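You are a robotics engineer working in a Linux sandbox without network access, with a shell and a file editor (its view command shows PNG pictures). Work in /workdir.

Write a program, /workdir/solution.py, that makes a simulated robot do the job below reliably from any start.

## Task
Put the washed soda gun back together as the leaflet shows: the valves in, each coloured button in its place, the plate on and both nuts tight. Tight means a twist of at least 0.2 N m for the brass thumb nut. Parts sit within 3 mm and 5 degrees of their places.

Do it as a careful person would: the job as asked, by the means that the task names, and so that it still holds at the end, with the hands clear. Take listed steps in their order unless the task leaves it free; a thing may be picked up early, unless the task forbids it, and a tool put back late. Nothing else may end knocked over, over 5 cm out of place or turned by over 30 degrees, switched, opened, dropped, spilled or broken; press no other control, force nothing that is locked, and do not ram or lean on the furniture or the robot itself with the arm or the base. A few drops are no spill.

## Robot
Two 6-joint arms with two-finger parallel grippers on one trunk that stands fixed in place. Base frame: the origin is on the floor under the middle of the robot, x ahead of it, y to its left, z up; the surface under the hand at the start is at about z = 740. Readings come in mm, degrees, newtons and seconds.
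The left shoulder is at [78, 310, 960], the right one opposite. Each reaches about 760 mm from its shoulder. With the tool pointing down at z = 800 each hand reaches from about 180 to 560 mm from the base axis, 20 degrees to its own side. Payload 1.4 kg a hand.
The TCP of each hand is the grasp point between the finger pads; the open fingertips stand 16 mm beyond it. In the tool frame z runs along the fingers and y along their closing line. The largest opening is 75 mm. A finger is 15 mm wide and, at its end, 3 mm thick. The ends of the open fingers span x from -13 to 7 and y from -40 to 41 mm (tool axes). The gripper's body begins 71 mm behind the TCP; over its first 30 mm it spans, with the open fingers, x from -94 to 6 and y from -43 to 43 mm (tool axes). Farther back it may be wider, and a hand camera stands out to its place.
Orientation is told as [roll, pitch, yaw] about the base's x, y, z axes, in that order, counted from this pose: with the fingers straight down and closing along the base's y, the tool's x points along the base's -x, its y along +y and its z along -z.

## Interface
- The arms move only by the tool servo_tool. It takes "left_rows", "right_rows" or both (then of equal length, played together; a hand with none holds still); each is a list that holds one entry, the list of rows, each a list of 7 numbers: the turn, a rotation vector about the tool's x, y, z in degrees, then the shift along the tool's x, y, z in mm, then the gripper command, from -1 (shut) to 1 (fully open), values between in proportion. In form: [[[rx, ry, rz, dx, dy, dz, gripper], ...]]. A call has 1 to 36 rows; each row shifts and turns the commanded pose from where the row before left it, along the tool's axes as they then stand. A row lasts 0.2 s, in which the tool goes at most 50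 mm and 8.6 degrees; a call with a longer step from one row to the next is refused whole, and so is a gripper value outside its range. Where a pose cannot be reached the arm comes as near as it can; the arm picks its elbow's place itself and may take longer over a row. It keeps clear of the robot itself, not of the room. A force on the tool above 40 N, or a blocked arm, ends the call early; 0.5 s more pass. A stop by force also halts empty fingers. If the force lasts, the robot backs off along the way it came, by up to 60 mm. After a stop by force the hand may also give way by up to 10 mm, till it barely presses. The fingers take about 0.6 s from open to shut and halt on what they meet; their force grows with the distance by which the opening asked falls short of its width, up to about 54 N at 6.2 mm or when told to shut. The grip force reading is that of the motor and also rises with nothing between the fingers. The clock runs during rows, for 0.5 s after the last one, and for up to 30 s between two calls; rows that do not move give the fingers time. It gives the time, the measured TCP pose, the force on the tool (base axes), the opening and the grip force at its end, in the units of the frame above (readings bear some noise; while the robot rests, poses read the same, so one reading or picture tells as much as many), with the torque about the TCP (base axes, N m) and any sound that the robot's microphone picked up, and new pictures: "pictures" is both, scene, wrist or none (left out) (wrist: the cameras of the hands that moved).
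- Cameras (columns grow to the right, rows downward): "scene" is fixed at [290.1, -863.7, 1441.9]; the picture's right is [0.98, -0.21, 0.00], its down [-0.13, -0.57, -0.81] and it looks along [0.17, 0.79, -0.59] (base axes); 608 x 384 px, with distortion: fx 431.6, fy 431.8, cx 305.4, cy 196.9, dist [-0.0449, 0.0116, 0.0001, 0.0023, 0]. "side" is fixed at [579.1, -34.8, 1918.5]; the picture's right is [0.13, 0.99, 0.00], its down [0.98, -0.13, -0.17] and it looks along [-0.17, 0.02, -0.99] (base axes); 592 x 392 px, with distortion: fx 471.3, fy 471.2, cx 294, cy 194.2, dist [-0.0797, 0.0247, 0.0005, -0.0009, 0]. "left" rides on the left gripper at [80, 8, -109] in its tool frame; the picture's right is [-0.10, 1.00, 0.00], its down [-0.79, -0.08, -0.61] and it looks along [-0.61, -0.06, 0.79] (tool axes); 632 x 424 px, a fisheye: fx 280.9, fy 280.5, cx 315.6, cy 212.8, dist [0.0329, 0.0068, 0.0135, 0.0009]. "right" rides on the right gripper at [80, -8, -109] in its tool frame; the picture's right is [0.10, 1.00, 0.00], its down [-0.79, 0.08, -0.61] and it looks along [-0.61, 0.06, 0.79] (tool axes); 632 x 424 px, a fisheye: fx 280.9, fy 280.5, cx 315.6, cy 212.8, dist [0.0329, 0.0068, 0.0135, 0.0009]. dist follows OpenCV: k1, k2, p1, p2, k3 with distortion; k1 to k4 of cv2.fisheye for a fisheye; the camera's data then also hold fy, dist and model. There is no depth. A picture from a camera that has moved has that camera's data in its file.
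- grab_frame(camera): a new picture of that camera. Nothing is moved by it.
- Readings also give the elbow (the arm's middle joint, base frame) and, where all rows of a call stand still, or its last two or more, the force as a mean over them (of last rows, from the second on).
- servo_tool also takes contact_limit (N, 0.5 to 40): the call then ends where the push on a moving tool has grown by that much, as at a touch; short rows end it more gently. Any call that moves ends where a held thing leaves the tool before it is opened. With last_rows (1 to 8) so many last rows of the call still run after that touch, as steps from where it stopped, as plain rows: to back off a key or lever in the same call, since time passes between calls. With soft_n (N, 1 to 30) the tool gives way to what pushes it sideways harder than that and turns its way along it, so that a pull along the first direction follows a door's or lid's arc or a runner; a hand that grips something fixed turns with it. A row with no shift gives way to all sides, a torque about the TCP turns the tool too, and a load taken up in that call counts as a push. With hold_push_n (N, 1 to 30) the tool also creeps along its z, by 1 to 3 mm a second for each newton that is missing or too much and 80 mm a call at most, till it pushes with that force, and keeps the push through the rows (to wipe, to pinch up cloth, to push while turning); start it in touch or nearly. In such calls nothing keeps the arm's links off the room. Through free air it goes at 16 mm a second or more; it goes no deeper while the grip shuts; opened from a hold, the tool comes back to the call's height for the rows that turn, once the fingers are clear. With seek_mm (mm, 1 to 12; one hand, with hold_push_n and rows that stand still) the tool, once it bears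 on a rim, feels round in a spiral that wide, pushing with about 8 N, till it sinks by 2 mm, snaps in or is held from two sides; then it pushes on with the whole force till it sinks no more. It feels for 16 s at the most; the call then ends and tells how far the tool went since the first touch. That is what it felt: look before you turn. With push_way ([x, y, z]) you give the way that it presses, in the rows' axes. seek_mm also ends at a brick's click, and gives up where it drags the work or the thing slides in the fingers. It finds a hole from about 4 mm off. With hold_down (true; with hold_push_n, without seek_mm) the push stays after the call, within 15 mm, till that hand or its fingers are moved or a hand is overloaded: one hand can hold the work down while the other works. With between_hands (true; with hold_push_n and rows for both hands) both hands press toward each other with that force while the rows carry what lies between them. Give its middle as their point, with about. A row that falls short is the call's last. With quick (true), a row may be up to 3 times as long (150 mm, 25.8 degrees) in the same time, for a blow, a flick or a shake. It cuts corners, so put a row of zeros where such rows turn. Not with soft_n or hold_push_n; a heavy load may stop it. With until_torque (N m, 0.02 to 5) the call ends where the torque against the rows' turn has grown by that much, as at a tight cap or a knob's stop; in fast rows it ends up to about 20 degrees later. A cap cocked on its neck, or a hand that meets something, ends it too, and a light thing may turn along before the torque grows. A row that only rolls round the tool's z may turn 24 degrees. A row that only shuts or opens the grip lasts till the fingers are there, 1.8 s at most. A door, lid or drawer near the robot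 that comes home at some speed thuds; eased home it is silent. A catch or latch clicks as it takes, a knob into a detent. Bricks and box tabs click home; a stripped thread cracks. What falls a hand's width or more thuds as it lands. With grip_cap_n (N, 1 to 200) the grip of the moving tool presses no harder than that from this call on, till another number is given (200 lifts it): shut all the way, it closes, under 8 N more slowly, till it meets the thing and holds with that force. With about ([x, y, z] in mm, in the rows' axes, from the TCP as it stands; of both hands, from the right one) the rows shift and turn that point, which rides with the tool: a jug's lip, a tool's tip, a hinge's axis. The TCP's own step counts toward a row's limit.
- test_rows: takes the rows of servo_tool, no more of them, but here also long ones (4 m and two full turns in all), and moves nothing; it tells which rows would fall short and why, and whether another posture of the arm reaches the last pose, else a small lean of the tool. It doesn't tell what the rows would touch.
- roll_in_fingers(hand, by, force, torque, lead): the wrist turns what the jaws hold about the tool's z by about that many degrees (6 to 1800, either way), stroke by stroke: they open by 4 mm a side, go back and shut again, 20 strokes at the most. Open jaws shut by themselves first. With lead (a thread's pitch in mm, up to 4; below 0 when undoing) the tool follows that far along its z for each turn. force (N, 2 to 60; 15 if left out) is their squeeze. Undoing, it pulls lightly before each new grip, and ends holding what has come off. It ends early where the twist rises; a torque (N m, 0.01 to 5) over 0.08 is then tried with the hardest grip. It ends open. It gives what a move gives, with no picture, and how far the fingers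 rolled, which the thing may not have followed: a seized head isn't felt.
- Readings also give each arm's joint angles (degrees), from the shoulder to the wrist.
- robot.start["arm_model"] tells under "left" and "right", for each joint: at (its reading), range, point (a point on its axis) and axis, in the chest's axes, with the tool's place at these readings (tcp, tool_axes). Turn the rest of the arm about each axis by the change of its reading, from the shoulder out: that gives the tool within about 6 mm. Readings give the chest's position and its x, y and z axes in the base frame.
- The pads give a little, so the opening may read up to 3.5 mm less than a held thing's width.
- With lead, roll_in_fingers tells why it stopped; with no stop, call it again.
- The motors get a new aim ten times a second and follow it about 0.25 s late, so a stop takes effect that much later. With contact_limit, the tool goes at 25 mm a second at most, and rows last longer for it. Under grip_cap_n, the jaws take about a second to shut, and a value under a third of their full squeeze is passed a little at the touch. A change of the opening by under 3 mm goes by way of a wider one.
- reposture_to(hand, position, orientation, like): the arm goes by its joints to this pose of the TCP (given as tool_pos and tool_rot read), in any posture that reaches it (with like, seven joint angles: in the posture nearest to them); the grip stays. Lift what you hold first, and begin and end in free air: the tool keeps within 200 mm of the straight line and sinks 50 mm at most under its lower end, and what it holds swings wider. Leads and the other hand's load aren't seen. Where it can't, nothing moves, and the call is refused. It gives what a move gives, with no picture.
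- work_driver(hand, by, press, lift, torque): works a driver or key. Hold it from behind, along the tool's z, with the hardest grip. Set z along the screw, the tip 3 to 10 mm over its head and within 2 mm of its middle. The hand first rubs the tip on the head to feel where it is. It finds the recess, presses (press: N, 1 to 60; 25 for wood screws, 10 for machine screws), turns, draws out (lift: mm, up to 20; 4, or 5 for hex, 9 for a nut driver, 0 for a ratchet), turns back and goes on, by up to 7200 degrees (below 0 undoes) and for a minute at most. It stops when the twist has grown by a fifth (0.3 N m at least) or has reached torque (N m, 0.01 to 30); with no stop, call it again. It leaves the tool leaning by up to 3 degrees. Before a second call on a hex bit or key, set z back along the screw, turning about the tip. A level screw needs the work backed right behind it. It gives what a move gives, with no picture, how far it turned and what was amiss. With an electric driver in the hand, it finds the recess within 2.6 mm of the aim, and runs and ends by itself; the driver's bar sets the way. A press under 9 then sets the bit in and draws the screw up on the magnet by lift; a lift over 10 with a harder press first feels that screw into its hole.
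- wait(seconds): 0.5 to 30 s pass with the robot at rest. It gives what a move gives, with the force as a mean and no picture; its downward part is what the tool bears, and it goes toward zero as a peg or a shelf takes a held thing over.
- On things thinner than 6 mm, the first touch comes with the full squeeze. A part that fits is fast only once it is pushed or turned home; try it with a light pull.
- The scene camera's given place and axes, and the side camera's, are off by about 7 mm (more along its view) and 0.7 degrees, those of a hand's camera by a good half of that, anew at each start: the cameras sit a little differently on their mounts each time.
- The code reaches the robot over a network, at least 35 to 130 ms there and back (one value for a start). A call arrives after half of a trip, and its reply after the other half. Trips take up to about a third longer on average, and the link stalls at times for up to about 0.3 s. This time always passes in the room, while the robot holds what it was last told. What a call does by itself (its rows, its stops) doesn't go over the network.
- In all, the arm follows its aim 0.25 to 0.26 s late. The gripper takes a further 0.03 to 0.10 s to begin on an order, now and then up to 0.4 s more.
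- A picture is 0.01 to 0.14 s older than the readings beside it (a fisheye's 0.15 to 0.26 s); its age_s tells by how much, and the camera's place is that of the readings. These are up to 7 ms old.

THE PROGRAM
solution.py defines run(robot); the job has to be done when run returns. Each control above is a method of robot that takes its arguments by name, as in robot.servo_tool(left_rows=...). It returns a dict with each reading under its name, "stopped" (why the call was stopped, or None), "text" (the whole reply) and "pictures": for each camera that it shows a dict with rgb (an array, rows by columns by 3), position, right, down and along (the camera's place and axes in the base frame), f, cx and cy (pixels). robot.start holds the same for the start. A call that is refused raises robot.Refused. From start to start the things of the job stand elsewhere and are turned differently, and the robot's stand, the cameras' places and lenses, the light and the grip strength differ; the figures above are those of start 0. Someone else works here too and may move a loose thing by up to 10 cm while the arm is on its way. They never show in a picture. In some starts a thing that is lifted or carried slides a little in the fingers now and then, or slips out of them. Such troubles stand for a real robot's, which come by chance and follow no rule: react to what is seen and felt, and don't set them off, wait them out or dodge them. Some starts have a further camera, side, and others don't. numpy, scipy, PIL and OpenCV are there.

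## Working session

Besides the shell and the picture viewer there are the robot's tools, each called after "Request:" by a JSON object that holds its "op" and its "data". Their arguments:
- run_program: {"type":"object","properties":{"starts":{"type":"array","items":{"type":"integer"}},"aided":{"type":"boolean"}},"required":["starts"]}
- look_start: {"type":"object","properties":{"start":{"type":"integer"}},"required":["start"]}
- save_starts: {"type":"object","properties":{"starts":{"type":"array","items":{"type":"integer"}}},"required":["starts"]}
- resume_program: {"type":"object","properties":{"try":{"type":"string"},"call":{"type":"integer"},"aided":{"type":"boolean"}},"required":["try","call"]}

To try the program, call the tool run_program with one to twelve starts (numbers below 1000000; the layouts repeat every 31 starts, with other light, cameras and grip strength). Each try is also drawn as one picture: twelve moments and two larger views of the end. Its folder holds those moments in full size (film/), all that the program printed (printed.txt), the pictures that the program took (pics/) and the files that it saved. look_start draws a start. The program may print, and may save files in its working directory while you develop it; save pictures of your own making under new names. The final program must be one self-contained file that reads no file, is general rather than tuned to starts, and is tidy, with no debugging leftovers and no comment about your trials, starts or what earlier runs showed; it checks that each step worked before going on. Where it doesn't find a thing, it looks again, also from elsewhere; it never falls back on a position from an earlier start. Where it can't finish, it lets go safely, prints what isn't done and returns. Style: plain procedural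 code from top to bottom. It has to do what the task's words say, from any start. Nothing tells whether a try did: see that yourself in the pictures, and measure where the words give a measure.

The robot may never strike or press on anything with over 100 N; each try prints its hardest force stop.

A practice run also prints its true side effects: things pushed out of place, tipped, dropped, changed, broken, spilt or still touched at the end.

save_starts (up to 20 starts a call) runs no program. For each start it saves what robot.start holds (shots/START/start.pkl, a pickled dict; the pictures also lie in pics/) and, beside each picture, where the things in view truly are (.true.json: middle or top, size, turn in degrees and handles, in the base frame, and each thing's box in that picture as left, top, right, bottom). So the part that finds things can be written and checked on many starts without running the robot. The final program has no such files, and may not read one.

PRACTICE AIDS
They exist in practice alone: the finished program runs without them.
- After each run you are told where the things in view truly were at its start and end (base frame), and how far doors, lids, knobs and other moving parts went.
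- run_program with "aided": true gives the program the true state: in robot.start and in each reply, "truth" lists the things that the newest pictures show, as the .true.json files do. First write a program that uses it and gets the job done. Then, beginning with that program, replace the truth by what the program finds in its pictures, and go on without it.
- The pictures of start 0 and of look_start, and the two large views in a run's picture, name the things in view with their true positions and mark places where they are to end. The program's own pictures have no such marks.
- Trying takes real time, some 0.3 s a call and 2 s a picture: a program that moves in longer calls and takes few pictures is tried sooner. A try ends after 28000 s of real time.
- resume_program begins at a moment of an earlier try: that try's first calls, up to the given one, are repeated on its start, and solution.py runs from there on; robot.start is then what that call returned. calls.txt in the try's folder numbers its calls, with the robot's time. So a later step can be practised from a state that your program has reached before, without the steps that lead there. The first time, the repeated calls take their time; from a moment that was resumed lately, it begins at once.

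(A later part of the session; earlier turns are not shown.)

```bash
cd /workdir && cat src/e_plan.py
```

```text
# ---------------------------------------------------------------- planning grips

# Where each thing is gripped: height on its axis, how far the fingertips pass that, and its width there.
HOLDS = {'valve': (9.5, 3.5, 12), 'button': (3, 5, 17), 'nut': (5, 6, 25), 'plate': (0, 4, 58)}
FLANGE_HOLD, STUD_HOLD = (-7.7, 5, 21), (16, 8, 6)
# Height of each part's middle over the gun's top when it is put on, and how far it slides in on the way there.
SEATING = {'valve': (-3, 16.5), 'button': (10, 8.5), 'plate': (6.5, 19), 'nut': (26, 8)}
# How far from upright each part may be let go and still stand.
STEADY = {'valve': 3, 'button': 18, 'nut': 7, 'plate': 3}
LEANS = np.arange(-40, 51, 5.0)


def pad_point(lean, depth):
    """The point amid the pads that is this much higher than their lowest corner."""
    down = about(Y, lean) @ Z
    tip = np.multiply.outer(1.5 + lean / 10, X) + 16.5 * Z
    lowest = np.maximum(down @ [FINGER_FRONT, 0, 16.5], down @ [-3.5, 0, 16.5])
    return tip + (lowest - (tip * down).sum(-1) - depth)[..., None] * down


def pose_costs(hand, p, R, width, things, headroom=40):
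    """How awkward each of these poses is to come down to; infinite where it cannot be done."""
    room = np.minimum(joints_at(hand, p, R)[1], joints_at(hand, p + headroom * Z, R)[1])
    costs, fine = np.full(len(p), np.inf), np.flatnonzero(room > 3)
    balls = hand_balls(hand, width)
    for rise in (0, RISE / 2, RISE):
        crowd = crowding(balls, p[fine] + rise * Z, R[fine], things)
        costs[fine] = np.where(crowd < 0.72, (costs[fine] if rise else 8 / room[fine]) + crowd ** 2, np.inf)
        fine = fine[crowd < 0.72]
    return costs


def grip_poses(part, heading, lean):
    """For hands that point these ways: the tool's poses, the part's axis once the jaws have squared it, and its width."""
    kind, R = part['kind'], attitude(heading, lean)
    height, depth, width = FLANGE_HOLD if kind == 'button' and tilt_of(part) > 135 else HOLDS[kind]
    axis = part['R'][:, 2] @ R
    endwise = np.abs(axis[..., 1:2]) > 0.8
    contact = part['p'] + height * part['R'][:, 2] * ~endwise
    depth = np.minimum(depth, contact[..., 2] - ground_at(part['p']) - 1.8) if kind != 'plate' else depth
    squared = unit(axis * np.where(endwise, Y, X + Z))
    width = np.where(endwise[..., 0], np.ptp(SOLIDS[kind][:, 2:4]), width)
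    return contact - rotated(R, pad_point(lean, depth)), R, squared, width


def ways_to_hold(hand, part, things):
    """All grips that this hand can take on a loose part, the handiest first."""
    plate = part['kind'] == 'plate'
    heading, lean = combinations(bearing(part['R'][:, 0 if plate else 2]) + np.arange(0, 360, 180 if plate else 10), LEANS)
    p, R, axis, width = grip_poses(part, heading, lean)
    askew = angle_between(rotated(R, axis), part['R'][:, 2])
    opening = np.minimum(width + 12 + askew / 2, 75)
    costs = np.full(len(p), np.inf)
    for wide in np.unique(np.ceil(opening[askew < 22] / 4) * 4):
        alike = (askew < 22) & (np.ceil(opening / 4) * 4 == wide)
        costs[alike] = pose_costs(hand, p[alike], R[alike], wide, things)
    costs += (askew / 12) ** 2 + (joints_at(hand, p, R)[0][:, 5] / 90) ** 2 + np.abs(axis[:, 1])
    return [dict(hand=hand, heading=heading[k], lean=lean[k], p=p[k], R=R[k], axis=axis[k], width=width[k],
                 opening=opening[k], middle=(part['p'] - p[k]) @ R[k], cost=costs[k])
            for k in np.argsort(costs) if costs[k] < np.inf]


def distinct_grips(part):
    """The handiest grip of each hand for each way in which the part can sit in the fingers."""
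    grips = {}
    for hand in HANDS:
        for grip in ways_to_hold(hand, part, obstacles([part])):
            along = grip['R'][:, 0] @ part['R'][:, 2] > 0 and tilt_of(part) > 15
            grips.setdefault((hand, grip['lean'], along, round(grip['axis'][1])), grip)
    return list(grips.values())


def seated(seat):
    """A part as it stands when it has been put on this seat."""
    return new_thing(seat['kind'], place_on(job.gun, seat['place'] + SEATING[seat['kind']][0] * Z), job.gun['R'])


def ways_to_seat(grip, part, seat):
    """Tool axes that bring a gripped part to its seat on the gun, with their costs."""
    lean = np.degrees(np.arctan2(-grip['axis'][0], -grip['axis'][2]))
    if abs(grip['axis'][1]) > 0.5 or not -20 <= lean <= 32:
        return np.eye(3)[None], np.array([np.inf])
    R = job.gun['R'] @ attitude(np.arange(0, 360, 180 if part['kind'] == 'plate' else 10), lean)
    p = seated(seat)['p'] - R @ grip['middle']
    costs = pose_costs(grip['hand'], p, R, grip['width'] + 5, obstacles([part]), SEATING[part['kind']][1] + 45)
    return R, costs + ((lean - 8) / 14) ** 2 + (joints_at(grip['hand'], p, R)[0][:, 5] / 90) ** 2


def plan_seating(part, seat):
    """The best way to take a part straight to its seat, as its cost, the grip and the tool's axes there."""
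    best = np.inf, None, None
    for grip in distinct_grips(part):
        R, costs = ways_to_seat(grip, part, seat)
        if grip['cost'] + costs.min() < best[0]:
            best = grip['cost'] + costs.min(), grip, R[costs.argmin()]
    return best


def from_shoulders(points):
    return np.array([length((points - SHOULDER[hand])[..., :2]) for hand in HANDS])


def free_spots(part, shunned):
    """Places to set a part down, with their costs: flat, in the open and near a hand that also reaches the gun."""
    x, y = combinations(np.arange(300, 520, 20.0), np.arange(-420, 420, 20.0))
    spots, size = np.c_[x, y, 0 * x + 780], RADIUS[part['kind']]
    grounds = np.array([ground_at(spots + (size + 12) * way) for way in axes_at(90, 45)])
    spots[:, 2] = ground_at(spots)
    gaps = [distance_to(one, spots + 10 * Z) for one in job.loose if one is not part]
    gaps += [distance_to(gun, spots + 10 * Z) - 45 for gun in [job.gun, *shunned]]
    gap = np.min(gaps, axis=0) - size
    reach = np.maximum(from_shoulders(spots) - 430, 0) + np.maximum(330 - from_shoulders(spots), 0)
    reach += 2 * np.maximum(from_shoulders(job.gun['p']) - 530, 0)[:, None] * (not shunned)
    costs = (reach.min(0) / 40) ** 2 + np.maximum(70 - gap, 0) / 20 + np.maximum(360 - x, 0) / 30 + 2 * (spots[:, 2] < BOARD - 3)
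    fine = (np.abs(grounds - spots[:, 2]).max(0) < 1) & (spots[:, 2] < BOARD + 3) & (gap > 15)
    fine &= (((spots - job.board['p']) @ job.board['R'])[:, 1] > -150) & (distance_to(job.board, spots) < 60)
    return spots[fine], costs[fine]


def can_be_raised(part, middles, axes):
    """Tells for places of a lying part whether a hand can take it so that it stands up when the hand leans the other way."""
    both = attitude(bearing(axes) + 180, 45), attitude(bearing(axes), -40)
    return np.any([pose_costs(hand, middles + 11 * Z, R, 40, obstacles([part])) < 2.5 for hand in HANDS for R in both], axis=0)


def way_to_set_down(grip, part, upright, spots, spot_costs):
    """How to set a gripped part down on its foot or its side: the cost, the tool's axes and the place of the part."""
    kind, hand = part['kind'], grip['hand']
    tilts = angle_between(attitude(0, LEANS) @ grip['axis'], Z)
    amiss = tilts / STEADY[kind] if upright else np.abs(tilts - LYING_TILT.get(kind, np.inf)) / 28
    merit = 2 * amiss + (LEANS / 70) ** 2
    if amiss[merit.argmin()] > 1 or not len(spots):
        return np.inf, None, None
    handy = np.argsort(spot_costs + np.maximum(from_shoulders(spots)[HANDS.index(hand)] - 430, 0) / 40)[:80:3]
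    k, heading = combinations(handy, np.arange(-120, 121, 20))
    R = attitude(heading, LEANS[merit.argmin()] + 0 * heading)
    axes = R @ grip['axis']
    middles = spots[k] + resting_height(kind, axes[0]) * Z
    p = middles - R @ grip['middle']
    costs = pose_costs(hand, p + Z, R, grip['width'] + 14, obstacles([part]))
    costs += merit.min() + spot_costs[k] + (joints_at(hand, p, R)[0][:, 5] / 90) ** 2
    costs += 0 if upright else np.where(can_be_raised(part, middles, axes), 50, 70 if tilt_of(part) > 135 else np.inf)
    return costs.min(), R[costs.argmin()], middles[costs.argmin()]


def plan_relay(part, shunned=()):
    """The best grip to stand a part on a free spot or, failing that, to lay it there so that it can then be stood up."""
    spots, best = free_spots(part, shunned), (np.inf, None)
    grips = sorted(distinct_grips(part), key=lambda grip: grip['cost'])
    for upright in (True, False) if tilt_of(part) > 15 else (True,):
        for grip in grips:
            if grip['cost'] + 50 * (not upright) < best[0]:
                best = min(best, (grip['cost'] + way_to_set_down(grip, part, upright, *spots)[0], grip), key=lambda way: way[0])
    return best[1]


# ---------------------------------------------------------------- planning where the gun goes
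# The gun is too heavy to carry. Eased up by one stud it trails after the hand like a cart; places
# and directions on the table are complex numbers here.

TRAIL = {0: 140.0, 1: -70.0}


def flat(points):
    return points[..., 0] + 1j * points[..., 1]


def gap_to_gun(centre, way, points):
    """How far points on the table are from the gun's foot, for each of its poses."""
    local = (points - centre[..., None]) / way[..., None]
    return np.hypot(np.maximum(np.abs(local.real - 25) - 123, 0), np.maximum(np.abs(local.imag) - 45, 0))


def trailed(stud, pulls):
    """The gun's places and directions after each 10 mm by which a stud is drawn these ways."""
    start, end = flat(place_on(job.gun, [STUDS[stud], TRAIL[stud] * X]))
    centres, ways = [], []
    for step in range(25):
        head = start + 10 * step * pulls
        way = (end - head) / np.abs(end - head) * np.sign(TRAIL[stud])
        end = head + way * (TRAIL[stud] - STUDS[stud, 0])
        centres, ways = centres + [head - way * STUDS[stud, 0]], ways + [way]
    return np.array(centres), np.array(ways)


def corridors(part):
    """Some ways to a part as if the gun were not there, each as the low balls of the hand: places and radii."""
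    grips = [grip for hand in HANDS for grip in ways_to_hold(hand, part, obstacles([part, job.gun, *job.gun['riders']]))]
    found = []
    for grip in grips[::len(grips) // 12 + 1]:
        balls = hand_balls(grip['hand'], grip['opening'])[::-1]
        balls = np.vstack([balls[:13], balls[13::6]])
        low = place_on(grip, balls[:, :3])[:, 2] - balls[:, 3] < GUN_TOP + 25
        found.append((flat(place_on(grip, balls[low, :3])), balls[low, 3]))
    return found


def gun_costs(centre, way, ways_in, plate_hands):
    """How unhandy the gun is at these poses for the hands, and how many of the ways to each part it bars."""
    reach = np.array([np.abs(centre - flat(SHOULDER[hand])) for hand in HANDS])
    for_plate = np.max([joints_at(hand, np.stack([centre.real, centre.imag, 0 * way.real + GUN_TOP + 75], -1),
                                  attitude(np.angle(way, deg=True) + flip, 15))[1] for hand in plate_hands for flip in (0, 180)], axis=0)
    cost = np.maximum(reach.min(0) - 470, 0) / 8 + np.maximum(reach.max(0) - 500, 0) / 25 + np.maximum(15 - for_plate, 0) / 2
    corners = centre[..., None] + way[..., None] * np.array([-98 + 45j, -98 - 45j, 148 + 45j, 148 - 45j])
    on_board = (corners - flat(job.board['p'])) / flat(job.board['R'][:, 0])
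    cost += 0.5 * (on_board.imag.max(-1) > 160) + 9 * (on_board.imag.min(-1) < -150) + np.maximum(420 - centre.real, 0) / 10
    barred = [np.all([(gap_to_gun(centre, way, places) - radii).min(-1) < 10 for places, radii in ways], axis=0)
              if ways else centre != centre for ways in ways_in]
    return cost, np.stack(barred, -1)


def grips_on_stud(stud, shift):
    """The best hand and tool axes to draw a stud this far, with their cost."""
    heading, lean = combinations(np.arange(-90, 91, 15), np.arange(10, 51, 10.0))
    R, best = attitude(heading, lean), (np.inf, None, None)
    p = place_on(job.gun, STUDS[stud] + STUD_HOLD[0] * Z) - rotated(R, pad_point(lean, STUD_HOLD[1]))
    for hand in HANDS:
        costs = pose_costs(hand, p, R, 22, obstacles()) + (lean / 30) ** 2 + (joints_at(hand, p, R)[0][:, 5] / 50) ** 2
        costs[np.minimum(joints_at(hand, p + shift, R)[1], joints_at(hand, p + 2 * RISE * Z, R)[1]) < 8] = np.inf
        best = (costs.min(), hand, (heading[costs.argmin()], lean[costs.argmin()])) if costs.min() < best[0] else best
    return best


def plan_drag():
    """The pull that makes the gun handiest, if one is worth it: stud, shift, the gun's poses and the parts in its way."""
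    parts = [part for part in job.loose if part is not job.plate]
    ways_in = [corridors(part) for part in parts]
    plate_hands = [hand for hand in HANDS if any(job.plate is one for one in job.loose)
                   and any(0 <= grip['lean'] <= 25 for grip in ways_to_hold(hand, job.plate, [ROBOT, job.board]))] or HANDS
    fixed = [place_on(job.board, top_outline(solid, 15)[:, :3]) for solid in SOLIDS['board'][1:]]
    fixed += [place_on(part, top_outline(SOLIDS['plate'][0], 15)[:, :3]) for part in job.loose if part is job.plate]
    pulls, options = np.exp(1j * np.radians(np.arange(0, 360, 15))), []
    for stud in (0, 1):
        centre, way = trailed(stud, pulls)
        cost, barred = gun_costs(centre, way, ways_in, plate_hands)
        gaps = gap_to_gun(centre, way, flat(np.array([part['p'] for part in parts]))) - [RADIUS[part['kind']] for part in parts]
        swept = np.logical_or.accumulate(gaps < np.minimum(gaps[0, 0] - 3, 15))
        now = cost[0, 0] + 8 * barred[0, 0].sum()
        cost += 8 * (barred & ~swept).sum(-1) + 0.7 * swept.sum(-1) + 1.5 + 0.7 * stud + np.arange(25)[:, None] / 25
        gaps = gap_to_gun(centre, way, flat(np.vstack(fixed)))
        cost[np.logical_or.accumulate((gaps < np.minimum(gaps[0, 0] - 1, 18)).any(-1)) | (swept & barred[0, 0]).any(-1)] = np.inf
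        cost[:2] = cost[:, (pulls / way[0]).real * np.sign(TRAIL[stud]) > 0.3] = np.inf
        options += [(cost[k, i], stud, 10 * k * np.array([pulls[i].real, pulls[i].imag, 0]), centre[:k + 1, i], way[:k + 1, i], swept[k, i])
                    for k, i in zip(*np.nonzero(cost < now - job.drags - 3 * len(job.gun['riders'])))]
    trace('gun cost', now, 'barred', barred[0, 0].sum(), 'options', len(options))  #DEV
    for cost, stud, shift, centres, ways, swept in sorted(options, key=lambda option: option[0])[:150]:
        if grips_on_stud(stud, shift)[0] < np.inf:
            poses = [new_thing('gun', [c.real, c.imag, GUN_TOP], about(Z, np.angle(w, deg=True))) for c, w in zip(centres, ways)]
            trace('drag', cost, stud, shift, 'to', poses[-1]['p'], bearing(poses[-1]['R'][:, 0]), 'blockers', swept.sum())  #DEV
            return stud, shift, poses[::-2], [part for part, hit in zip(parts, swept) if hit]
    return None
```

```bash
cd /workdir && sed -n 1,420p src/f_steps.py
```

```text
# ---------------------------------------------------------------- getting to know the table

# Where the left hand first looks from: x, y, z, heading, lean. The right hand does so mirrored.
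SURVEY = [(290, 330, 980, 0, 5), (440, 330, 970, 0, 12), (450, 100, 970, -20, 12), (300, 100, 980, -20, 5)]
# Each colour as red over green, green over blue and brightness, all as logarithms.
HUES = {'blue': (-0.54, -0.46, -0.24), 'brown': (0.45, 0.26, -0.74), 'yellow': (0.22, 1.11, -0.37),
        'green': (-0.78, 0.60, -0.43), 'red': (1.18, 0.02, -0.18), 'orange': (0.64, 0.80, -0.06)}
EVERYWHERE, ATTEMPTS = 1000, 7
ATTEMPTS = 3  #DEV
# A nut runs down this many degrees, 1 mm a turn, and is taken to be tight at this twist in N m.
THREAD, TIGHT = 2160, 0.4


def begin(robot):
    job.robot, job.reply, job.hand, job.held, job.grip, job.gun, job.loose = robot, robot.start, 'left', None, None, None, []
    job.errors, job.lag = {hand: np.zeros((2, 6)) for hand in HANDS}, {hand: np.zeros(3) for hand in HANDS}
    job.command, job.width, job.mount, job.drags = {}, {}, {}, 0
    for hand in HANDS:
        job.command[hand], job.width[hand] = read_joints(robot.start, hand), min(75, robot.start[hand + '_width'])
        (p, R), picture = arm_pose(job.command[hand]), robot.start['pictures'][hand]
        axes = turn(turn_of(np.array([picture['right'], picture['down'], picture['along']]).T))
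        job.mount[hand] = dict(p=(picture['position'] - SHOULDER[hand] - p) @ R, R=R.T @ axes)
        # Rows count from the commanded pose, which is known only once it has been given outright.
        robot.reposture_to(hand=hand, position=list(robot.start[hand + '_tool_pos']),
                           orientation=list(robot.start[hand + '_tool_rot']), like=list(robot.start[hand + '_joint angles']))


def overview(hand):
    """Views of the hand's half of the table from high up."""
    side = np.sign(SHOULDER[hand][1])
    views = [follow(hand, [joints_for(hand, np.array([x, side * y, z]), attitude(side * heading, lean))], 8, picture=True)
             for x, y, z, heading, lean in SURVEY]
    follow(hand, [PARKED[hand]])
    return views


def calibrate(views, reaches):
    doubts = [[30, 30, 0.1, 0.05, 0.05, 8], [5, 5, 0.5, 0.2, 0.2, 5], [5, 5, 3, 2, 2, 5]]
    shares = adjust(views, [job.board, job.plate, job.gun], doubts, reaches, calibrate=True)
    trace('calibrate', shares, 'gun', job.gun['p'], bearing(job.gun['R'][:, 0]), *[e.ravel() for e in job.errors.values()])  #DEV


def survey():
    """Looks the table over with both hands, finds everything on it and calibrates arms and cameras on the large things."""
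    views, boards = [], []
    follow('right', [PARKED['right']])
    for hand in HANDS:
        own = overview(hand)
        find_mount(hand, own + [new_view(hand, job.robot.start)])
        boards.append(find_board(hand, own))
        views += own
    job.board = max(boards, key=lambda found: found[1])[0]
    for hand, (board, _) in zip(HANDS, boards):
        job.errors[hand][1, 0] += np.clip(job.board['p'][0] - board['p'][0], -30, 30)
    for view in views:
        aim(view)
    adjust(views, [job.board], [30, 30, 0.1, 0.05, 0.05, 8], (20, 14, 10, 7, 5, 4, 3), calibrate=True)
    job.plate, job.gun = locate('plate', views, BOARD + 14, 2.5), locate('gun', views, GUN_TOP, 2.0)
    fit_gun(views, [])
    calibrate(views, (4, 3, 2, 2, 1.5))
    job.leaflet, job.loose, job.focus = find_leaflet(views), [job.plate], job.gun['p']
    job.wall = new_thing('wall', place_on(job.board, -790 * X), job.board['R'])
    look_round(views, likely_spots([study(view) for view in views], job.board['p'], EVERYWHERE), job.board['p'], EVERYWHERE, 12)
    calibrate(views, (14, 10, 7, 5, 4, 3, 2, 2, 1.5))
    fit_gun(views, [])
    calibrate(views, (5, 4, 3, 2, 2, 1.5))
    find_parts(views, job.board['p'], EVERYWHERE)


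def fit_gun(views, guesses):
    """Fits the gun, with all that is on it, from where it was and from these guesses, each also end for end and a port off."""
    fitted, shares = [], []
    for guess in [job.gun] + guesses:
        for angle, slide in zip(*combinations((0, 180), (0, -28, 28))):
            gun = dict(job.gun, riders=[dict(rider) for rider in job.gun['riders']])
            shift_thing(gun, place_on(guess, slide * X) - gun['p'], guess['R'] @ about(Z, angle) @ gun['R'].T)
            share = adjust(views, [gun], [8, 8, 2, 1.2, 1.2, 6], (12, 8, 5, 3, 2))[0]
            ends = adjust(views, [new_thing('gun ends', gun['p'], gun['R'])], [1, 1, 1, 0.3, 0.3, 0.5], (3, 2), [gun])[0]
            fitted, shares = fitted + [gun], shares + [share + 0.5 * ends]
    best = fitted[int(np.argmax(shares))]
    shift_thing(job.gun, best['p'] - job.gun['p'], best['R'] @ job.gun['R'].T)
    trace('fit gun', np.array(shares), job.gun['p'], bearing(job.gun['R'][:, 0]), true_near(views[-1], 'gun', job.gun['p']))  #DEV


def look_round(views, spots, centre, radius, count):
    """Adds close views of what has been seen least round a place, above all of these spots."""
    grid = table_grid(30.0).reshape(-1, 3)
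    grid = grid[(length((grid - centre)[:, :2]) < radius) & may_hold_part(grid)]
    points = np.vstack([grid, *spots])
    worth = np.r_[0.15 * np.exp(-distance_to(job.board, grid) / 50), 8 / (8 + np.arange(len(spots)))]
    apart = length(points[:, None] - points)
    seen = sum((sight_weights(view, points) ** 2 for view in views), 0 * worth)
    for _ in range(count if len(points) else 0):
        need = worth * np.exp(-2 * seen)
        k = (need * (np.exp(-(apart / 90) ** 2) @ need)).argmax()
        view = look_at(points[k], 185, [view for view in views if sight_weights(view, points[k:k + 1])[0] > 0.5])
        trace('look round', points[k], need[k], view and (view['hand'], length(view['eye'] - points[k])))  #DEV
        seen += 0.5 * np.exp(-(apart[k] / 40) ** 2) + (sight_weights(view, points) ** 2 if view else 0)
        views += [view] if view else []


def find_parts(views, centre, radius):
    """Finds the lacking parts round a place; while any still lack, it looks again and is content with less."""
    for least in (0.45, 0.4, 0.33):
        spots = gather(views, centre, radius, least)
        if not lacking():
            return
        look_round(views, spots, centre, radius, 4)
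    gather(views, centre, radius, FAINT)
    gather(views, job.gun['p'], 130, 0.4, GUN_TOP + 15 - BOARD)


def looks_at(point, distance):
    views = []
    for _ in range(2):
        views += filter(None, [look_at(point, distance, views)])
    if not views:
        raise Trouble('there is no good place to look from')
    return views


def refind_gun():
    views = looks_at(job.gun['p'] + 30 * Z, 210)
    fit_gun(views, [locate('gun', views, GUN_TOP, 2.0)])
    refind_board(views + [view for view in [look_at(place_on(job.board, RACK_HOLES.mean(0)), 230)] if view])
    return views


def refind_board(views):
    """The board lies loose and may have slid, with all that stands on it."""
    board, doubts, reaches = dict(job.board), [15, 15, 0.1, 0.05, 0.05, 2], (40, 28, 20, 14, 10, 7, 4, 3)
    share = adjust(views, [board], doubts, reaches, [job.gun])[0]
    if share < 0.25:
        park(job.hand)
        views = overview('left') + overview('right')
        board = locate('board', views, BOARD, 8)
        share = adjust(views, [board], doubts, reaches, [job.gun])[0]
    trace('board moved', board['p'] - job.board['p'], turn_of(board['R'] @ job.board['R'].T), share, len(views))  #DEV
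    if share > 0.25 and length(board['p'] - job.board['p']) > 7:
        job.board['riders'] = [part for part in job.loose if ground_at(part['p']) > BOARD - 3]
        shift_thing(job.board, board['p'] - job.board['p'], board['R'] @ job.board['R'].T)
        job.board['riders'] = []


def refind_plate():
    views = looks_at(job.plate['p'] + 10 * Z, 260)
    guesses = [locate('plate', views, top, 2.5) for top in (BOARD + 14, BOARD + 5, TABLE + 5)]
    shares = [adjust(views, [guess], [5, 5, 3, 4, 4, 5], (7, 5, 3, 2, 1.5), [job.gun])[0] for guess in guesses]
    job.plate.update(guesses[int(np.argmax(shares))])
    trace('refind plate', shares, job.plate['p'], tilt_of(job.plate))  #DEV


def loose(kind):
    return [part for part in job.loose if part['kind'] == kind]


def forget(part):
    job.loose = [one for one in job.loose if one is not part]


def part_on(seat):
    return next((part for part in job.gun['riders'] if part['seat'] is seat), None)


def parts_for(seat):
    """The loose parts that suit a seat; the buttons are first shared out among the open colours as fits best."""
    parts = loose(seat['kind'])
    if seat['kind'] != 'button':
        return parts
    colours = [one['colour'] for one in SEATS if 'colour' in one and not part_on(one)]
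    misfit = np.array([[length((part['hue'] - HUES[name]) / [0.1, 0.12, 0.35]) for part in parts] for name in colours])
    rows, columns = linear_sum_assignment(misfit.reshape(len(colours), -1) ** 2)
    return [parts[k] for row, k in zip(rows, columns)
            if colours[row] == seat['colour'] and (len(parts) == len(colours) or misfit[row, k] < 2.5)]


# ---------------------------------------------------------------- keeping things in sight

def sight_part(view, part, span):
    """Fits a resting part in a close view; raises Trouble if it is gone or not as the plan took it to be."""
    if part is job.plate:
        fitted = dict(part)
        share = adjust([view], [fitted], [span, span, 1, 0.5, 0.5, 3], np.geomspace(1.5 * span, 1.5, 8), obstacles([part]))[0]
        trace('plate', fitted['p'], share, true_near(view, 'plate', part['p']))  #DEV
        if share < 0.4:
            raise Trouble('the plate is not where it was')
        return part.update(fitted)
    views, others, axis = [study(view)], [job.board, job.gun], part['R'][:, 2]
    for other in job.loose:
        if 0 < length(other['p'] - part['p']) < 60 and other is not job.plate:
            blot_out(views, other)
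    turns = np.arange(-4 * span, 4 * span + 1, span) if 15 < tilt_of(part) < 165 else [0]
    found = polish(views, best_match(views, [dict(part, R=about(Z, a) @ part['R']) for a in turns], span, 1, others), others)
    reverse = best_match(views, [dict(found, R=swing(Z, -found['R'][:, 2]))], 5, 1, others)
    trace('sight', found['kind'], found['p'], 'moved', found['p'] - part['p'], 'tilt', tilt_of(found), found['score'], 'reverse', reverse['score'], true_near(view, part['kind'], part['p']))  #DEV
    if found['score'] < max(FAINT, reverse['score'] - 0.03):
        raise Trouble('a %s is not as it was' % part['kind'])
    part.update(found)


def sight_gun(view):
    """Fits the gun in a close view; where the plate in the hand covers it, the little that shows only trims its place."""
    was = job.gun['p']  #DEV
    held = [job.held] if job.held else []
    if job.held is job.plate and length((job.plate['p'] - job.gun['p'])[:2]) < 25:
        share = adjust([view], [job.gun], [0.7, 0.7, 0.4, 0.1, 0.1, 0.25], (3, 2.5, 2, 1.5), held)[0]
        trace('gun under plate', job.gun['p'] - was, share)  #DEV
        return
    share = adjust([view], [job.gun], [4, 4, 2, 0.7, 0.7, 2], (14, 10, 7, 5, 3.5, 2.5, 2, 1.5), held)[0]
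    trace('gun', job.gun['p'], 'moved', job.gun['p'] - was, 'tilt', tilt_of(job.gun), share)  #DEV
    if share < 0.2:
        raise Trouble('the gun is not where it was')


def carry_with(pose):
    job.held.update(p=place_on(pose, job.grip['p']), R=pose['R'] @ job.grip['R'])


def note_grip(pose):
    job.grip.update(p=(job.held['p'] - pose['p']) @ pose['R'], R=pose['R'].T @ job.held['R'])


def sight_held(view, search=False):
    """Fits the part in the fingers; a search in free air also finds one that has slid or swung there."""
    part, across = job.held, view['R'][:, 1]
    was, share = job.grip['p'], 0  #DEV
    if view['width'] < 4:
        raise Trouble('the %s has left the fingers' % part['kind'])
    carry_with(view)
    if part is job.plate:
        guesses = [dict(part, R=about(across, a) @ part['R']) for a in (0, -6, 6, -13, 13, -22, 22)]
        shares = [adjust([view], [one], [3, 1, 3, 1, 4, 1], (10, 6, 4, 2.5, 1.5), [job.gun], axes=view['R'])[0] for one in guesses]
        part.update(guesses[int(np.argmax(shares))])
        share = max(shares)  #DEV
    else:
        if search:
            search_held(view, across)
        adjust([view], [part], [0.5, 0.3, 0.5, 0.5, 0.8 + search, 0.5], (2, 1.5), [job.gun], axes=view['R'])
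    note_grip(view)
    trace('held', job.grip['p'], 'axis', job.grip['R'][:, 2], 'moved', job.grip['p'] - was, share, 'at', part['p'], true_near(view, part['kind'], part['p']))  #DEV


def search_held(view, across):
    """A picture does not tell the part's distance, so one that has moved since it was first seen is taken to have sunk."""
    part, views = job.held, [study(view)]
    plane = unit(np.cross(across, part['p'] - view['eye'])), 0.1 * across
    here = best_match(views, [part], 1 if 'seen' in job.grip else 3, 0.5, plane=plane)
    moved = best_match(views, [dict(part, R=about(across, a) @ part['R']) for a in (0, -10, 10, -20, 20, -35, 35)],
                       9, 0.6, plane=(Z if 'seen' in job.grip else plane[0], plane[1]))
    trace('held scores', here['score'], moved['score'], length(moved['p'] - part['p']), length(turn_of(moved['R'] @ part['R'].T)))  #DEV
    part.update(moved if moved['score'] > max(0.3, here['score'] + 0.15) else here)
    job.grip['seen'] = True


def presence(views, part):
    """How clearly studied views show a part on its seat, or None if they cannot tell."""
    others = [job.gun] + [one for one in job.gun['riders'] if one is not part]
    seen = max(likeness(view, part, np.zeros((1, 3)), others)[1][0] for view in views)
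    return best_match(views, [part], 1.5, 0.75, others)['score'] if seen > 0.25 else None


# ---------------------------------------------------------------- handling

def centre_jaws(hand, shift):
    """Moves the jaws sideways by rolling the wrist, which follows small steps best."""
    goal, short = joints_of(hand)[5] + shift / np.radians(WRIST_TO_TCP[0]), 0
    for _ in range(4):
        before, short = short, goal - joints_of(hand)[5]
        if abs(short) < 0.5:
            break
        start = commanded(hand)[5] if before * short > 0 else goal - short + np.sign(short) * PLAY[5]
        follow(hand, [np.r_[commanded(hand)[:5], start + short]])


def shut_on(hand, width):
    set_opening(hand, 0)
    if not width - 4.5 < job.reply[hand + '_width'] < width + 3:
        raise Trouble('the fingers did not shut on the thing as they should')


def take(part, grip):
    """Grips a loose part and lifts it."""
    hand, facing = grip['hand'], 0 if part is job.plate else 2
    offset, job.focus = grip['heading'] - bearing(part['R'][:, facing]), part['p']
    sight_part(travel(hand, grip['p'] + 40 * Z, grip['R'], grip['opening']), part, 12)
    for _ in range(4):
        heading = offset + bearing(part['R'][:, facing]) if part is job.plate or 15 < tilt_of(part) < 165 else grip['heading']
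        p, R, axis, width = grip_poses(part, heading, grip['lean'])
        lower(hand, p, R)
        view = look(hand)
        sight_part(view, part, 5)
        miss = grip_poses(part, heading, grip['lean'])[0] - view['p']
        trace('take miss', miss)  #DEV
        if abs(miss[2]) < 2 and length(miss[:2]) < 3:
            break
    centre_jaws(hand, miss @ view['R'][:, 1])
    shut_on(hand, width)
    forget(part)
    pose, sign = pose_of(hand), np.sign(part['R'][:, 1] @ R[:, 1])
    R = np.array([np.cross(sign * Y, axis), sign * Y, axis]).T if part is job.plate else swing(Z, axis)
    job.held, job.grip = part, dict(hand=hand, p=(part['p'] - pose['p']) @ pose['R'] * [1, 0, 1], R=R, width=width,
                                    origin=(pose['R'], part['p']))
    sight_held(lift(hand, 35), True)


def let_go(gap):
    """Opens the fingers this far on each side and lifts the hand off; returns the view from there."""
    hand, width = job.grip['hand'], job.grip['width']
    job.held = job.grip = None
    follow(hand, [joints_of(hand)] * 2, width + 2 * gap)
    return lift(hand, 35)


def set_down(shunned=()):
    """Sets the held part down on a free spot, upright if it can be, or else where it was taken from."""
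    part, hand = job.held, job.grip['hand']
    grip, spots = dict(job.grip, axis=job.grip['R'][:, 2], middle=job.grip['p']), free_spots(part, shunned)
    cost, R, place = min((way_to_set_down(grip, part, upright, *spots) for upright in (True, False)), key=lambda way: way[0])
    R, place = (R, place) if cost < np.inf else job.grip['origin']
    trace('set down', cost, place, angle_between(R @ grip['axis'], Z))  #DEV
    travel(hand, place - R @ job.grip['p'] + 45 * Z, R)
    axis = R @ job.grip['R'][:, 2]
    if angle_between(axis, Z) < STEADY[part['kind']] + 3:
        R, axis = swing(axis, Z) @ R, Z
    p = np.r_[place[:2], ground_at(place) + resting_height(part['kind'], axis)] - R @ job.grip['p']
    lower(hand, p + 8 * Z, R, 2.5)
    follow(hand, descent(hand, p - 3.5 * Z, R))
    carry_with(pose_of(hand))
    if part is not job.plate:
        rests = Z if angle_between(axis, Z) < 25 else about(Z, bearing(axis)) @ about(Y, LYING_TILT[part['kind']]) @ Z
        part.update(part_at(part['kind'], part['p'], rests, ground_at(place)))
    job.loose.append(part)
    sight_part(let_go(7), part, 12)


def relay(part, shunned=()):
    """Brings a part to where it is handier."""
    grip, job.focus = plan_relay(part, shunned), part['p']
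    if not grip:
        raise Trouble('a %s is out of reach' % part['kind'])
    trace('RELAY', part['kind'], part['p'], tilt_of(part), grip['hand'], grip['heading'], grip['lean'])  #DEV
    take(part, grip)
    set_down(shunned)


def squared(R):
    """Tool axes near these with which the held part stands as it must on the gun."""
    up = job.gun['R'][:, 2]
    R = swing(R @ job.grip['R'][:, 2], up) @ R
    twist = (bearing(R @ job.grip['R'][:, 0] @ job.gun['R']) + 90) % 180 - 90 if job.held is job.plate else 0
    return about(up, -twist) @ R


def off_seat(seat):
    """Looks at gun and held part; returns how far the part's foot is from where it belongs, and the line of sight to it."""
    view = look(job.grip['hand'])
    sight_held(view)
    sight_gun(view)
    foot = SOLIDS[seat['kind']][0, 2] * Z
    off = place_on(job.held, foot) - place_on(seated(seat), foot)
    trace('off seat', off @ view['R'][:, :2], 'over entry', off[2] - SEATING[seat['kind']][1], 'tilt', angle_between(job.held['R'][:, 2], job.gun['R'][:, 2]), 'yaw', bearing(job.held['R'][:, 0] @ job.gun['R']))  #DEV
    return off, unit(job.held['p'] - view['eye'])


def tool_over(seat, R, height):
    """The tool's pose, near these axes, with the held part square over its seat by this much."""
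    R = squared(R)
    p = place_on(seated(seat), height * Z) - R @ job.grip['p']
    if joints_at(job.grip['hand'], p + 10 * Z, R)[1] < 0.5 or angle_between(R[:, 2], -Z) > 42:
        raise Trouble('the %s sits badly in the fingers' % seat['kind'])
    return p, R


def press_home(seat, R):
    """Pushes the held part on, gently at first; tells whether it got to its seat, and where its foot is."""
    hand = job.grip['hand']
    for force in (3, 7):
        home, R = tool_over(seat, R, -1)
        home = home + job.lag[hand]
        path = line(hand, pose_of(hand)['p'] + job.lag[hand], home, R, 4)
        follow(hand, path + [joints_for(hand, home, R, -push * Z) for push in (force / 2, force, force)])
        off, sight = off_seat(seat)
        aside, high = off @ unit(np.cross(sight, Z)), off @ unit(Z - sight * sight[2])
        trace('home', force, 'aside', aside, 'high', high, 'along', off @ sight)  #DEV
        if abs(aside) < 2 and -3.5 < high < 1.6 and abs(off @ sight) < 8 and angle_between(job.held['R'][:, 2], job.gun['R'][:, 2]) < 6:
            return True, off, sight
    return False, off, sight


def approach(seat, R):
    """Brings the held part over its seat and fits both; the plate, which hides the gun from there, stops beside it first."""
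    hand, (p, R) = job.grip['hand'], tool_over(seat, R, SEATING[seat['kind']][1] + 28)
    aside = R[:, 1] * 55 * (seat['kind'] == 'plate')
    view = travel(hand, max(p + aside, p - aside, key=lambda place: min(joints_at(hand, place, R)[1], 30)), R)
    sight_held(view, True)
    sight_gun(view)
    lower(hand, *tool_over(seat, R, SEATING[seat['kind']][1] + 8), 4)


def put_on(seat, R):
    """Slides the held part onto its seat, aiming anew by the pictures whenever it lands on the rim."""
    hand, part, depth = job.grip['hand'], job.held, SEATING[seat['kind']][1]
    approach(seat, R)
    off, sight = off_seat(seat)
    for dither in (0, 0, 0, 0, 0.8, -0.8, 0, 0, 1.5, -1.5, 0, 0, 2.2, -2.2, 0):
        p, R = tool_over(seat, R, depth - 8)
        p = p + dither * unit(sight * [1, 1, 0])
        follow(hand, descent(hand, p, R, RISE + 5))
        trace('put', dither, 'arm miss', (p - pose_of(hand)['p']) @ about(Z, joints_of(hand)[0]))  #DEV
        learn_lag(hand, (p - pose_of(hand)['p']) * [1, 1, 0])
        off, sight = off_seat(seat)
        if off[2] < depth - 2:
            home, off, sight = press_home(seat, R)
            if home:
                return leave_on(seat)
        # On the rim the foot's height is known, and that tells how far from the camera a small part truly is.
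        if abs(off[2] - depth) < 6.5 and part is not job.plate:
            part['p'] = part['p'] - 0.8 * sight * (off[2] - depth) / sight[2]
```

```bash
cd /workdir && sed -n 421,900p src/f_steps.py
```

```text
            note_grip(pose_of(hand))
        lift(hand, 8 + max(0, depth - off[2]), False)
        if part is job.plate:
            approach(seat, R)
    raise Trouble('the %s does not go on' % seat['kind'])


def leave_on(seat):
    """Lets the held part go on its seat and makes sure that it stays there."""
    part = job.held
    view = let_go(2.5 if part['kind'] == 'button' else 5)
    part.update(seated(seat), seat=seat)
    job.gun['riders'].append(part)
    sight_gun(view)
    check = new_thing(part['kind'], part['p'], part['R'])  #DEV
    share = adjust([view], [check], [0.3, 0.3, 4, 1, 1, 1], (6, 4, 2.5, 1.5), [job.gun], axes=job.gun['R'])[0]  #DEV
    trace('seated', (check['p'] - part['p']) @ job.gun['R'], share, true_near(view, part['kind'], part['p']), true_near(view, 'gun', part['p']))  #DEV


def turn_round(hand, pivot, p, R, angles, rise=0):
    return [joints_for(hand, pivot + about(Z, a) @ (p - pivot) + rise * Z, about(Z, a) @ R) for a in angles]


def plan_strokes(nut):
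    """The hand, lean and run of headings that turn a nut furthest in one stroke."""
    best, headings = (-np.inf,), np.arange(150, -151, -10.0)
    for hand in HANDS:
        for lean in (5, 10, 15, 20, 25, 30):
            R = attitude(headings, lean + 0 * headings)
            joints, room = joints_at(hand, nut['p'] + 5 * Z - R @ pad_point(np.array(lean), 9) + 15 * Z, R)
            fine = np.flatnonzero((room > 12) & (np.abs(joints[:, 5]) < 85))
            for run in np.split(fine, np.flatnonzero(np.diff(fine) > 1) + 1):
                if len(run) > 2 and len(run) - lean / 5 > best[0]:
                    best = len(run) - lean / 5, hand, lean, headings[run]
    if len(best) == 1:
        raise Trouble('the nut is out of reach')
    return best[1:]


def stroke(hand, nut, p, R, sweep):
    """Turns the gripped nut clockwise, in smaller steps once the thread may run out; tells how far, and if it is tight."""
    done, twist = 0, 0
    while done < sweep and twist < TIGHT:
        step = min(sweep - done, 5 if twist > TIGHT / 2 else 10 if nut['turned'] + done > THREAD - 200 else 40)
        follow(hand, turn_round(hand, nut['p'], p, R, -np.linspace(done, done + step, 2 + int(step / 7))[1:]))
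        done, twist = done + step, job.reply[hand + '_moment'][2]
        if job.reply[hand + '_width'] < 20:
            raise Trouble('the fingers have slipped off the nut')
    trace('stroke', done, 'turned', nut['turned'] + done, 'twist', twist)  #DEV
    return done, twist >= TIGHT


def screw_down(seat):
    """Turns a nut down stroke by stroke, till it holds against a twist well over the one that is asked for."""
    nut = part_on(seat)
    hand, lean, headings = plan_strokes(nut)
    R = attitude(headings[0], lean)
    trace('strokes', hand, lean, headings[[0, -1]])  #DEV
    sight_gun(travel(hand, nut['p'] + 50 * Z, R, 38))
    while nut.setdefault('turned', 0) < 2 * THREAD:
        nut['p'] = seated(seat)['p'] - min(nut['turned'], THREAD) / 360 * Z
        p = nut['p'] + 5 * Z - R @ pad_point(np.array(lean), 9)
        lower(hand, p, R, 2.5, 20)
        shut_on(hand, 25)
        done, nut['tight'] = stroke(hand, nut, p, R, headings[0] - headings[-1])
        nut['turned'] += done
        follow(hand, [joints_of(hand)])
        set_opening(hand, 38)
        if nut['tight']:
            view = lift(hand, 40)
            trace('tight', true_near(view, 'nut', nut['p']))  #DEV
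            return
        follow(hand, turn_round(hand, nut['p'], p, R, np.arange(-done, 0, 15), 20))
    raise Trouble('the nut does not get tight')


def rocking(hand, p, R, pad, stud, way, start, end):
    """A stretch of the pull on a stud; it rocks the gun from side to side, so that its feet climb the board's edge."""
    axes, path = trailed(stud, flat(way)[None])[1][:, 0], []
    for far in np.arange(start, end + 2, 4):
        axis, sway = axes[min(24, int(far / 10))], np.sin(far * np.pi / 20)
        axis = np.array([axis.real, axis.imag, 0])
        foot, rock = (p + R @ pad + far * way) * [1, 1, 0] + BOARD * Z, about(axis, 4 * sway)
        force = 13 * Z + 4 * way + 5 * sway * np.cross(axis, Z)
        path.append(joints_for(hand, foot + rock @ (p + far * way - foot), rock @ R, force, pad))
    return path


def drag_gun(stud, shift):
    """Eases the gun up by a stud, within the hand's payload, and draws it along the table."""
    _, hand, (heading, lean) = grips_on_stud(stud, shift)
    R, pad, way = attitude(heading, lean), pad_point(lean, STUD_HOLD[1]), unit(shift)
    sight_gun(travel(hand, place_on(job.gun, STUDS[stud] + STUD_HOLD[0] * Z) - R @ pad + 35 * Z, R, 22))
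    p = place_on(job.gun, STUDS[stud] + STUD_HOLD[0] * Z) - R @ pad
    lower(hand, p, R, 2)
    shut_on(hand, STUD_HOLD[2])
    follow(hand, [joints_for(hand, p, R, share * (13 * Z + 4 * way), pad) for share in np.linspace(0.1, 1, 8)]
           + rocking(hand, p, R, pad, stud, way, 0, length(shift)))
    short = (p + shift - pose_of(hand)['p']) @ way
    if short > 12:
        follow(hand, rocking(hand, p, R, pad, stud, way, length(shift), length(shift) + min(short, 35)))
    here = np.r_[pose_of(hand)['p'][:2], p[2]]
    trace('dragged', here - p, 'of', shift)  #DEV
    follow(hand, [joints_for(hand, here, R, share * 13 * Z, pad) for share in np.linspace(1, 0, 8)])
    here = pose_of(hand)['p']
    follow(hand, [joints_for(hand, here, R)] * 2)
    set_opening(hand, 26)
    axis = trailed(stud, flat(unit(here - p))[None])[1][min(24, round(length(here - p) / 10)), 0]
    axes = about(Z, np.angle(axis, deg=True))
    shift_thing(job.gun, (here + R @ pad - axes @ STUDS[stud] - job.gun['p']) * [1, 1, 0], axes @ job.gun['R'].T)
    view = lift(hand, 40)
    trace('gun guess', job.gun['p'], bearing(job.gun['R'][:, 0]), true_near(view, 'gun', p))  #DEV
    refind_gun()


# ---------------------------------------------------------------- the job

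def make_room():
    """Draws the gun to where both hands can work on it and it bars no part, first moving what is in its way."""
    for _ in range(16):
        plan = plan_drag()
        if not plan:
            return
        stud, shift, poses, in_the_way = plan
        for part in in_the_way:
            relay(part, poses)
        job.drags += 1
        drag_gun(stud, shift)


def fit(seat):
    """Puts a part on its seat; a part that lies or is far off is first stood up nearby."""
    for _ in range(5):
        if not parts_for(seat):
            raise Trouble('the %s is not in sight' % seat['kind'])
        part = min(parts_for(seat), key=lambda part: from_shoulders(part['p']).min() + 3 * tilt_of(part))
        _, grip, R = plan_seating(part, seat)
        if grip:
            trace('FIT', seat['name'].replace(' ', '_'), part['p'], grip['hand'], grip['heading'], grip['lean'])  #DEV
            take(part, grip)
            return put_on(seat, R)
        relay(part)
    raise Trouble('the %s does not come to stand within reach' % seat['kind'])


def get_clear():
    """Lets go of what is not to be carried, raises the hand that moved last and sets down what it holds."""
    hand = job.hand
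    if job.held and job.reply[hand + '_width'] < 4:
        if job.held is job.plate:
            job.plate.update(p=np.r_[pose_of(hand)['p'][:2], BOARD + 2.5])
            job.loose.append(job.plate)
        job.held = job.grip = None
    if not job.held and job.width[hand] == 0:
        set_opening(hand, job.reply[hand + '_width'] + 12)
    if pose_of(hand)['p'][2] < GUN_TOP + 70:
        lift(hand, 35, False)
    if job.held:
        set_down()


def recover():
    """After trouble, finds anew whatever may have moved round the hand and the last part, and then all that still lacks."""
    places = np.array([pose_of(job.hand)['p'], job.focus]) * [1, 1, 0] + (BOARD + 10) * Z
    get_clear()
    refind_gun()
    if loose('plate') and length(job.plate['p'] - places).min() < 170:
        refind_plate()
    job.loose, views = [part for part in job.loose if part is job.plate or length(part['p'] - places).min() > 110], []
    for place, radius, count in ((places[0], 150, 4), (places[1], 150, 4), (places[0], EVERYWHERE, 10)):
        if lacking():
            look_round(views, [place], place, radius, count)
            find_parts(views, place, radius)


def steps_left():
    """What is still to be done, in the leaflet's order: name, step and seat."""
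    steps = []
    for seat in SEATS:
        steps += [(seat['name'], fit, seat)] * (not part_on(seat))
        if seat['kind'] == 'nut' and not (part_on(seat) or {}).get('tight'):
            steps.append(('tightening ' + seat['name'], screw_down, seat))
    return steps


def work():
    """Does step after step; after trouble it puts things in order and tries again."""
    troubles, orderly, roomy = [], True, False
    while steps_left():
        name = steps_left()[0][0]
        try:
            if not orderly:
                recover()
            if not roomy:
                make_room()
            orderly = roomy = True
            name, step, seat = steps_left()[0]
            trace('STEP', name)  #DEV
            step(seat)
        except Trouble as trouble:
            print('%s: %s' % (name, trouble))
            troubles, orderly, roomy = troubles + [name], False, False
            if troubles.count(name) == ATTEMPTS:
                return


def run(robot):
    begin(robot)
    try:
        survey()
        work()
    except Trouble as trouble:
        print('while looking the table over: %s' % trouble)
    for step in (get_clear, lambda: park('left'), lambda: park('right')):
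        try:
            step()
        except Trouble as trouble:
            print('while clearing the hands: %s' % trouble)
    print('not done: ' + ', '.join(step[0] for step in steps_left()) if steps_left() else 'done')
```

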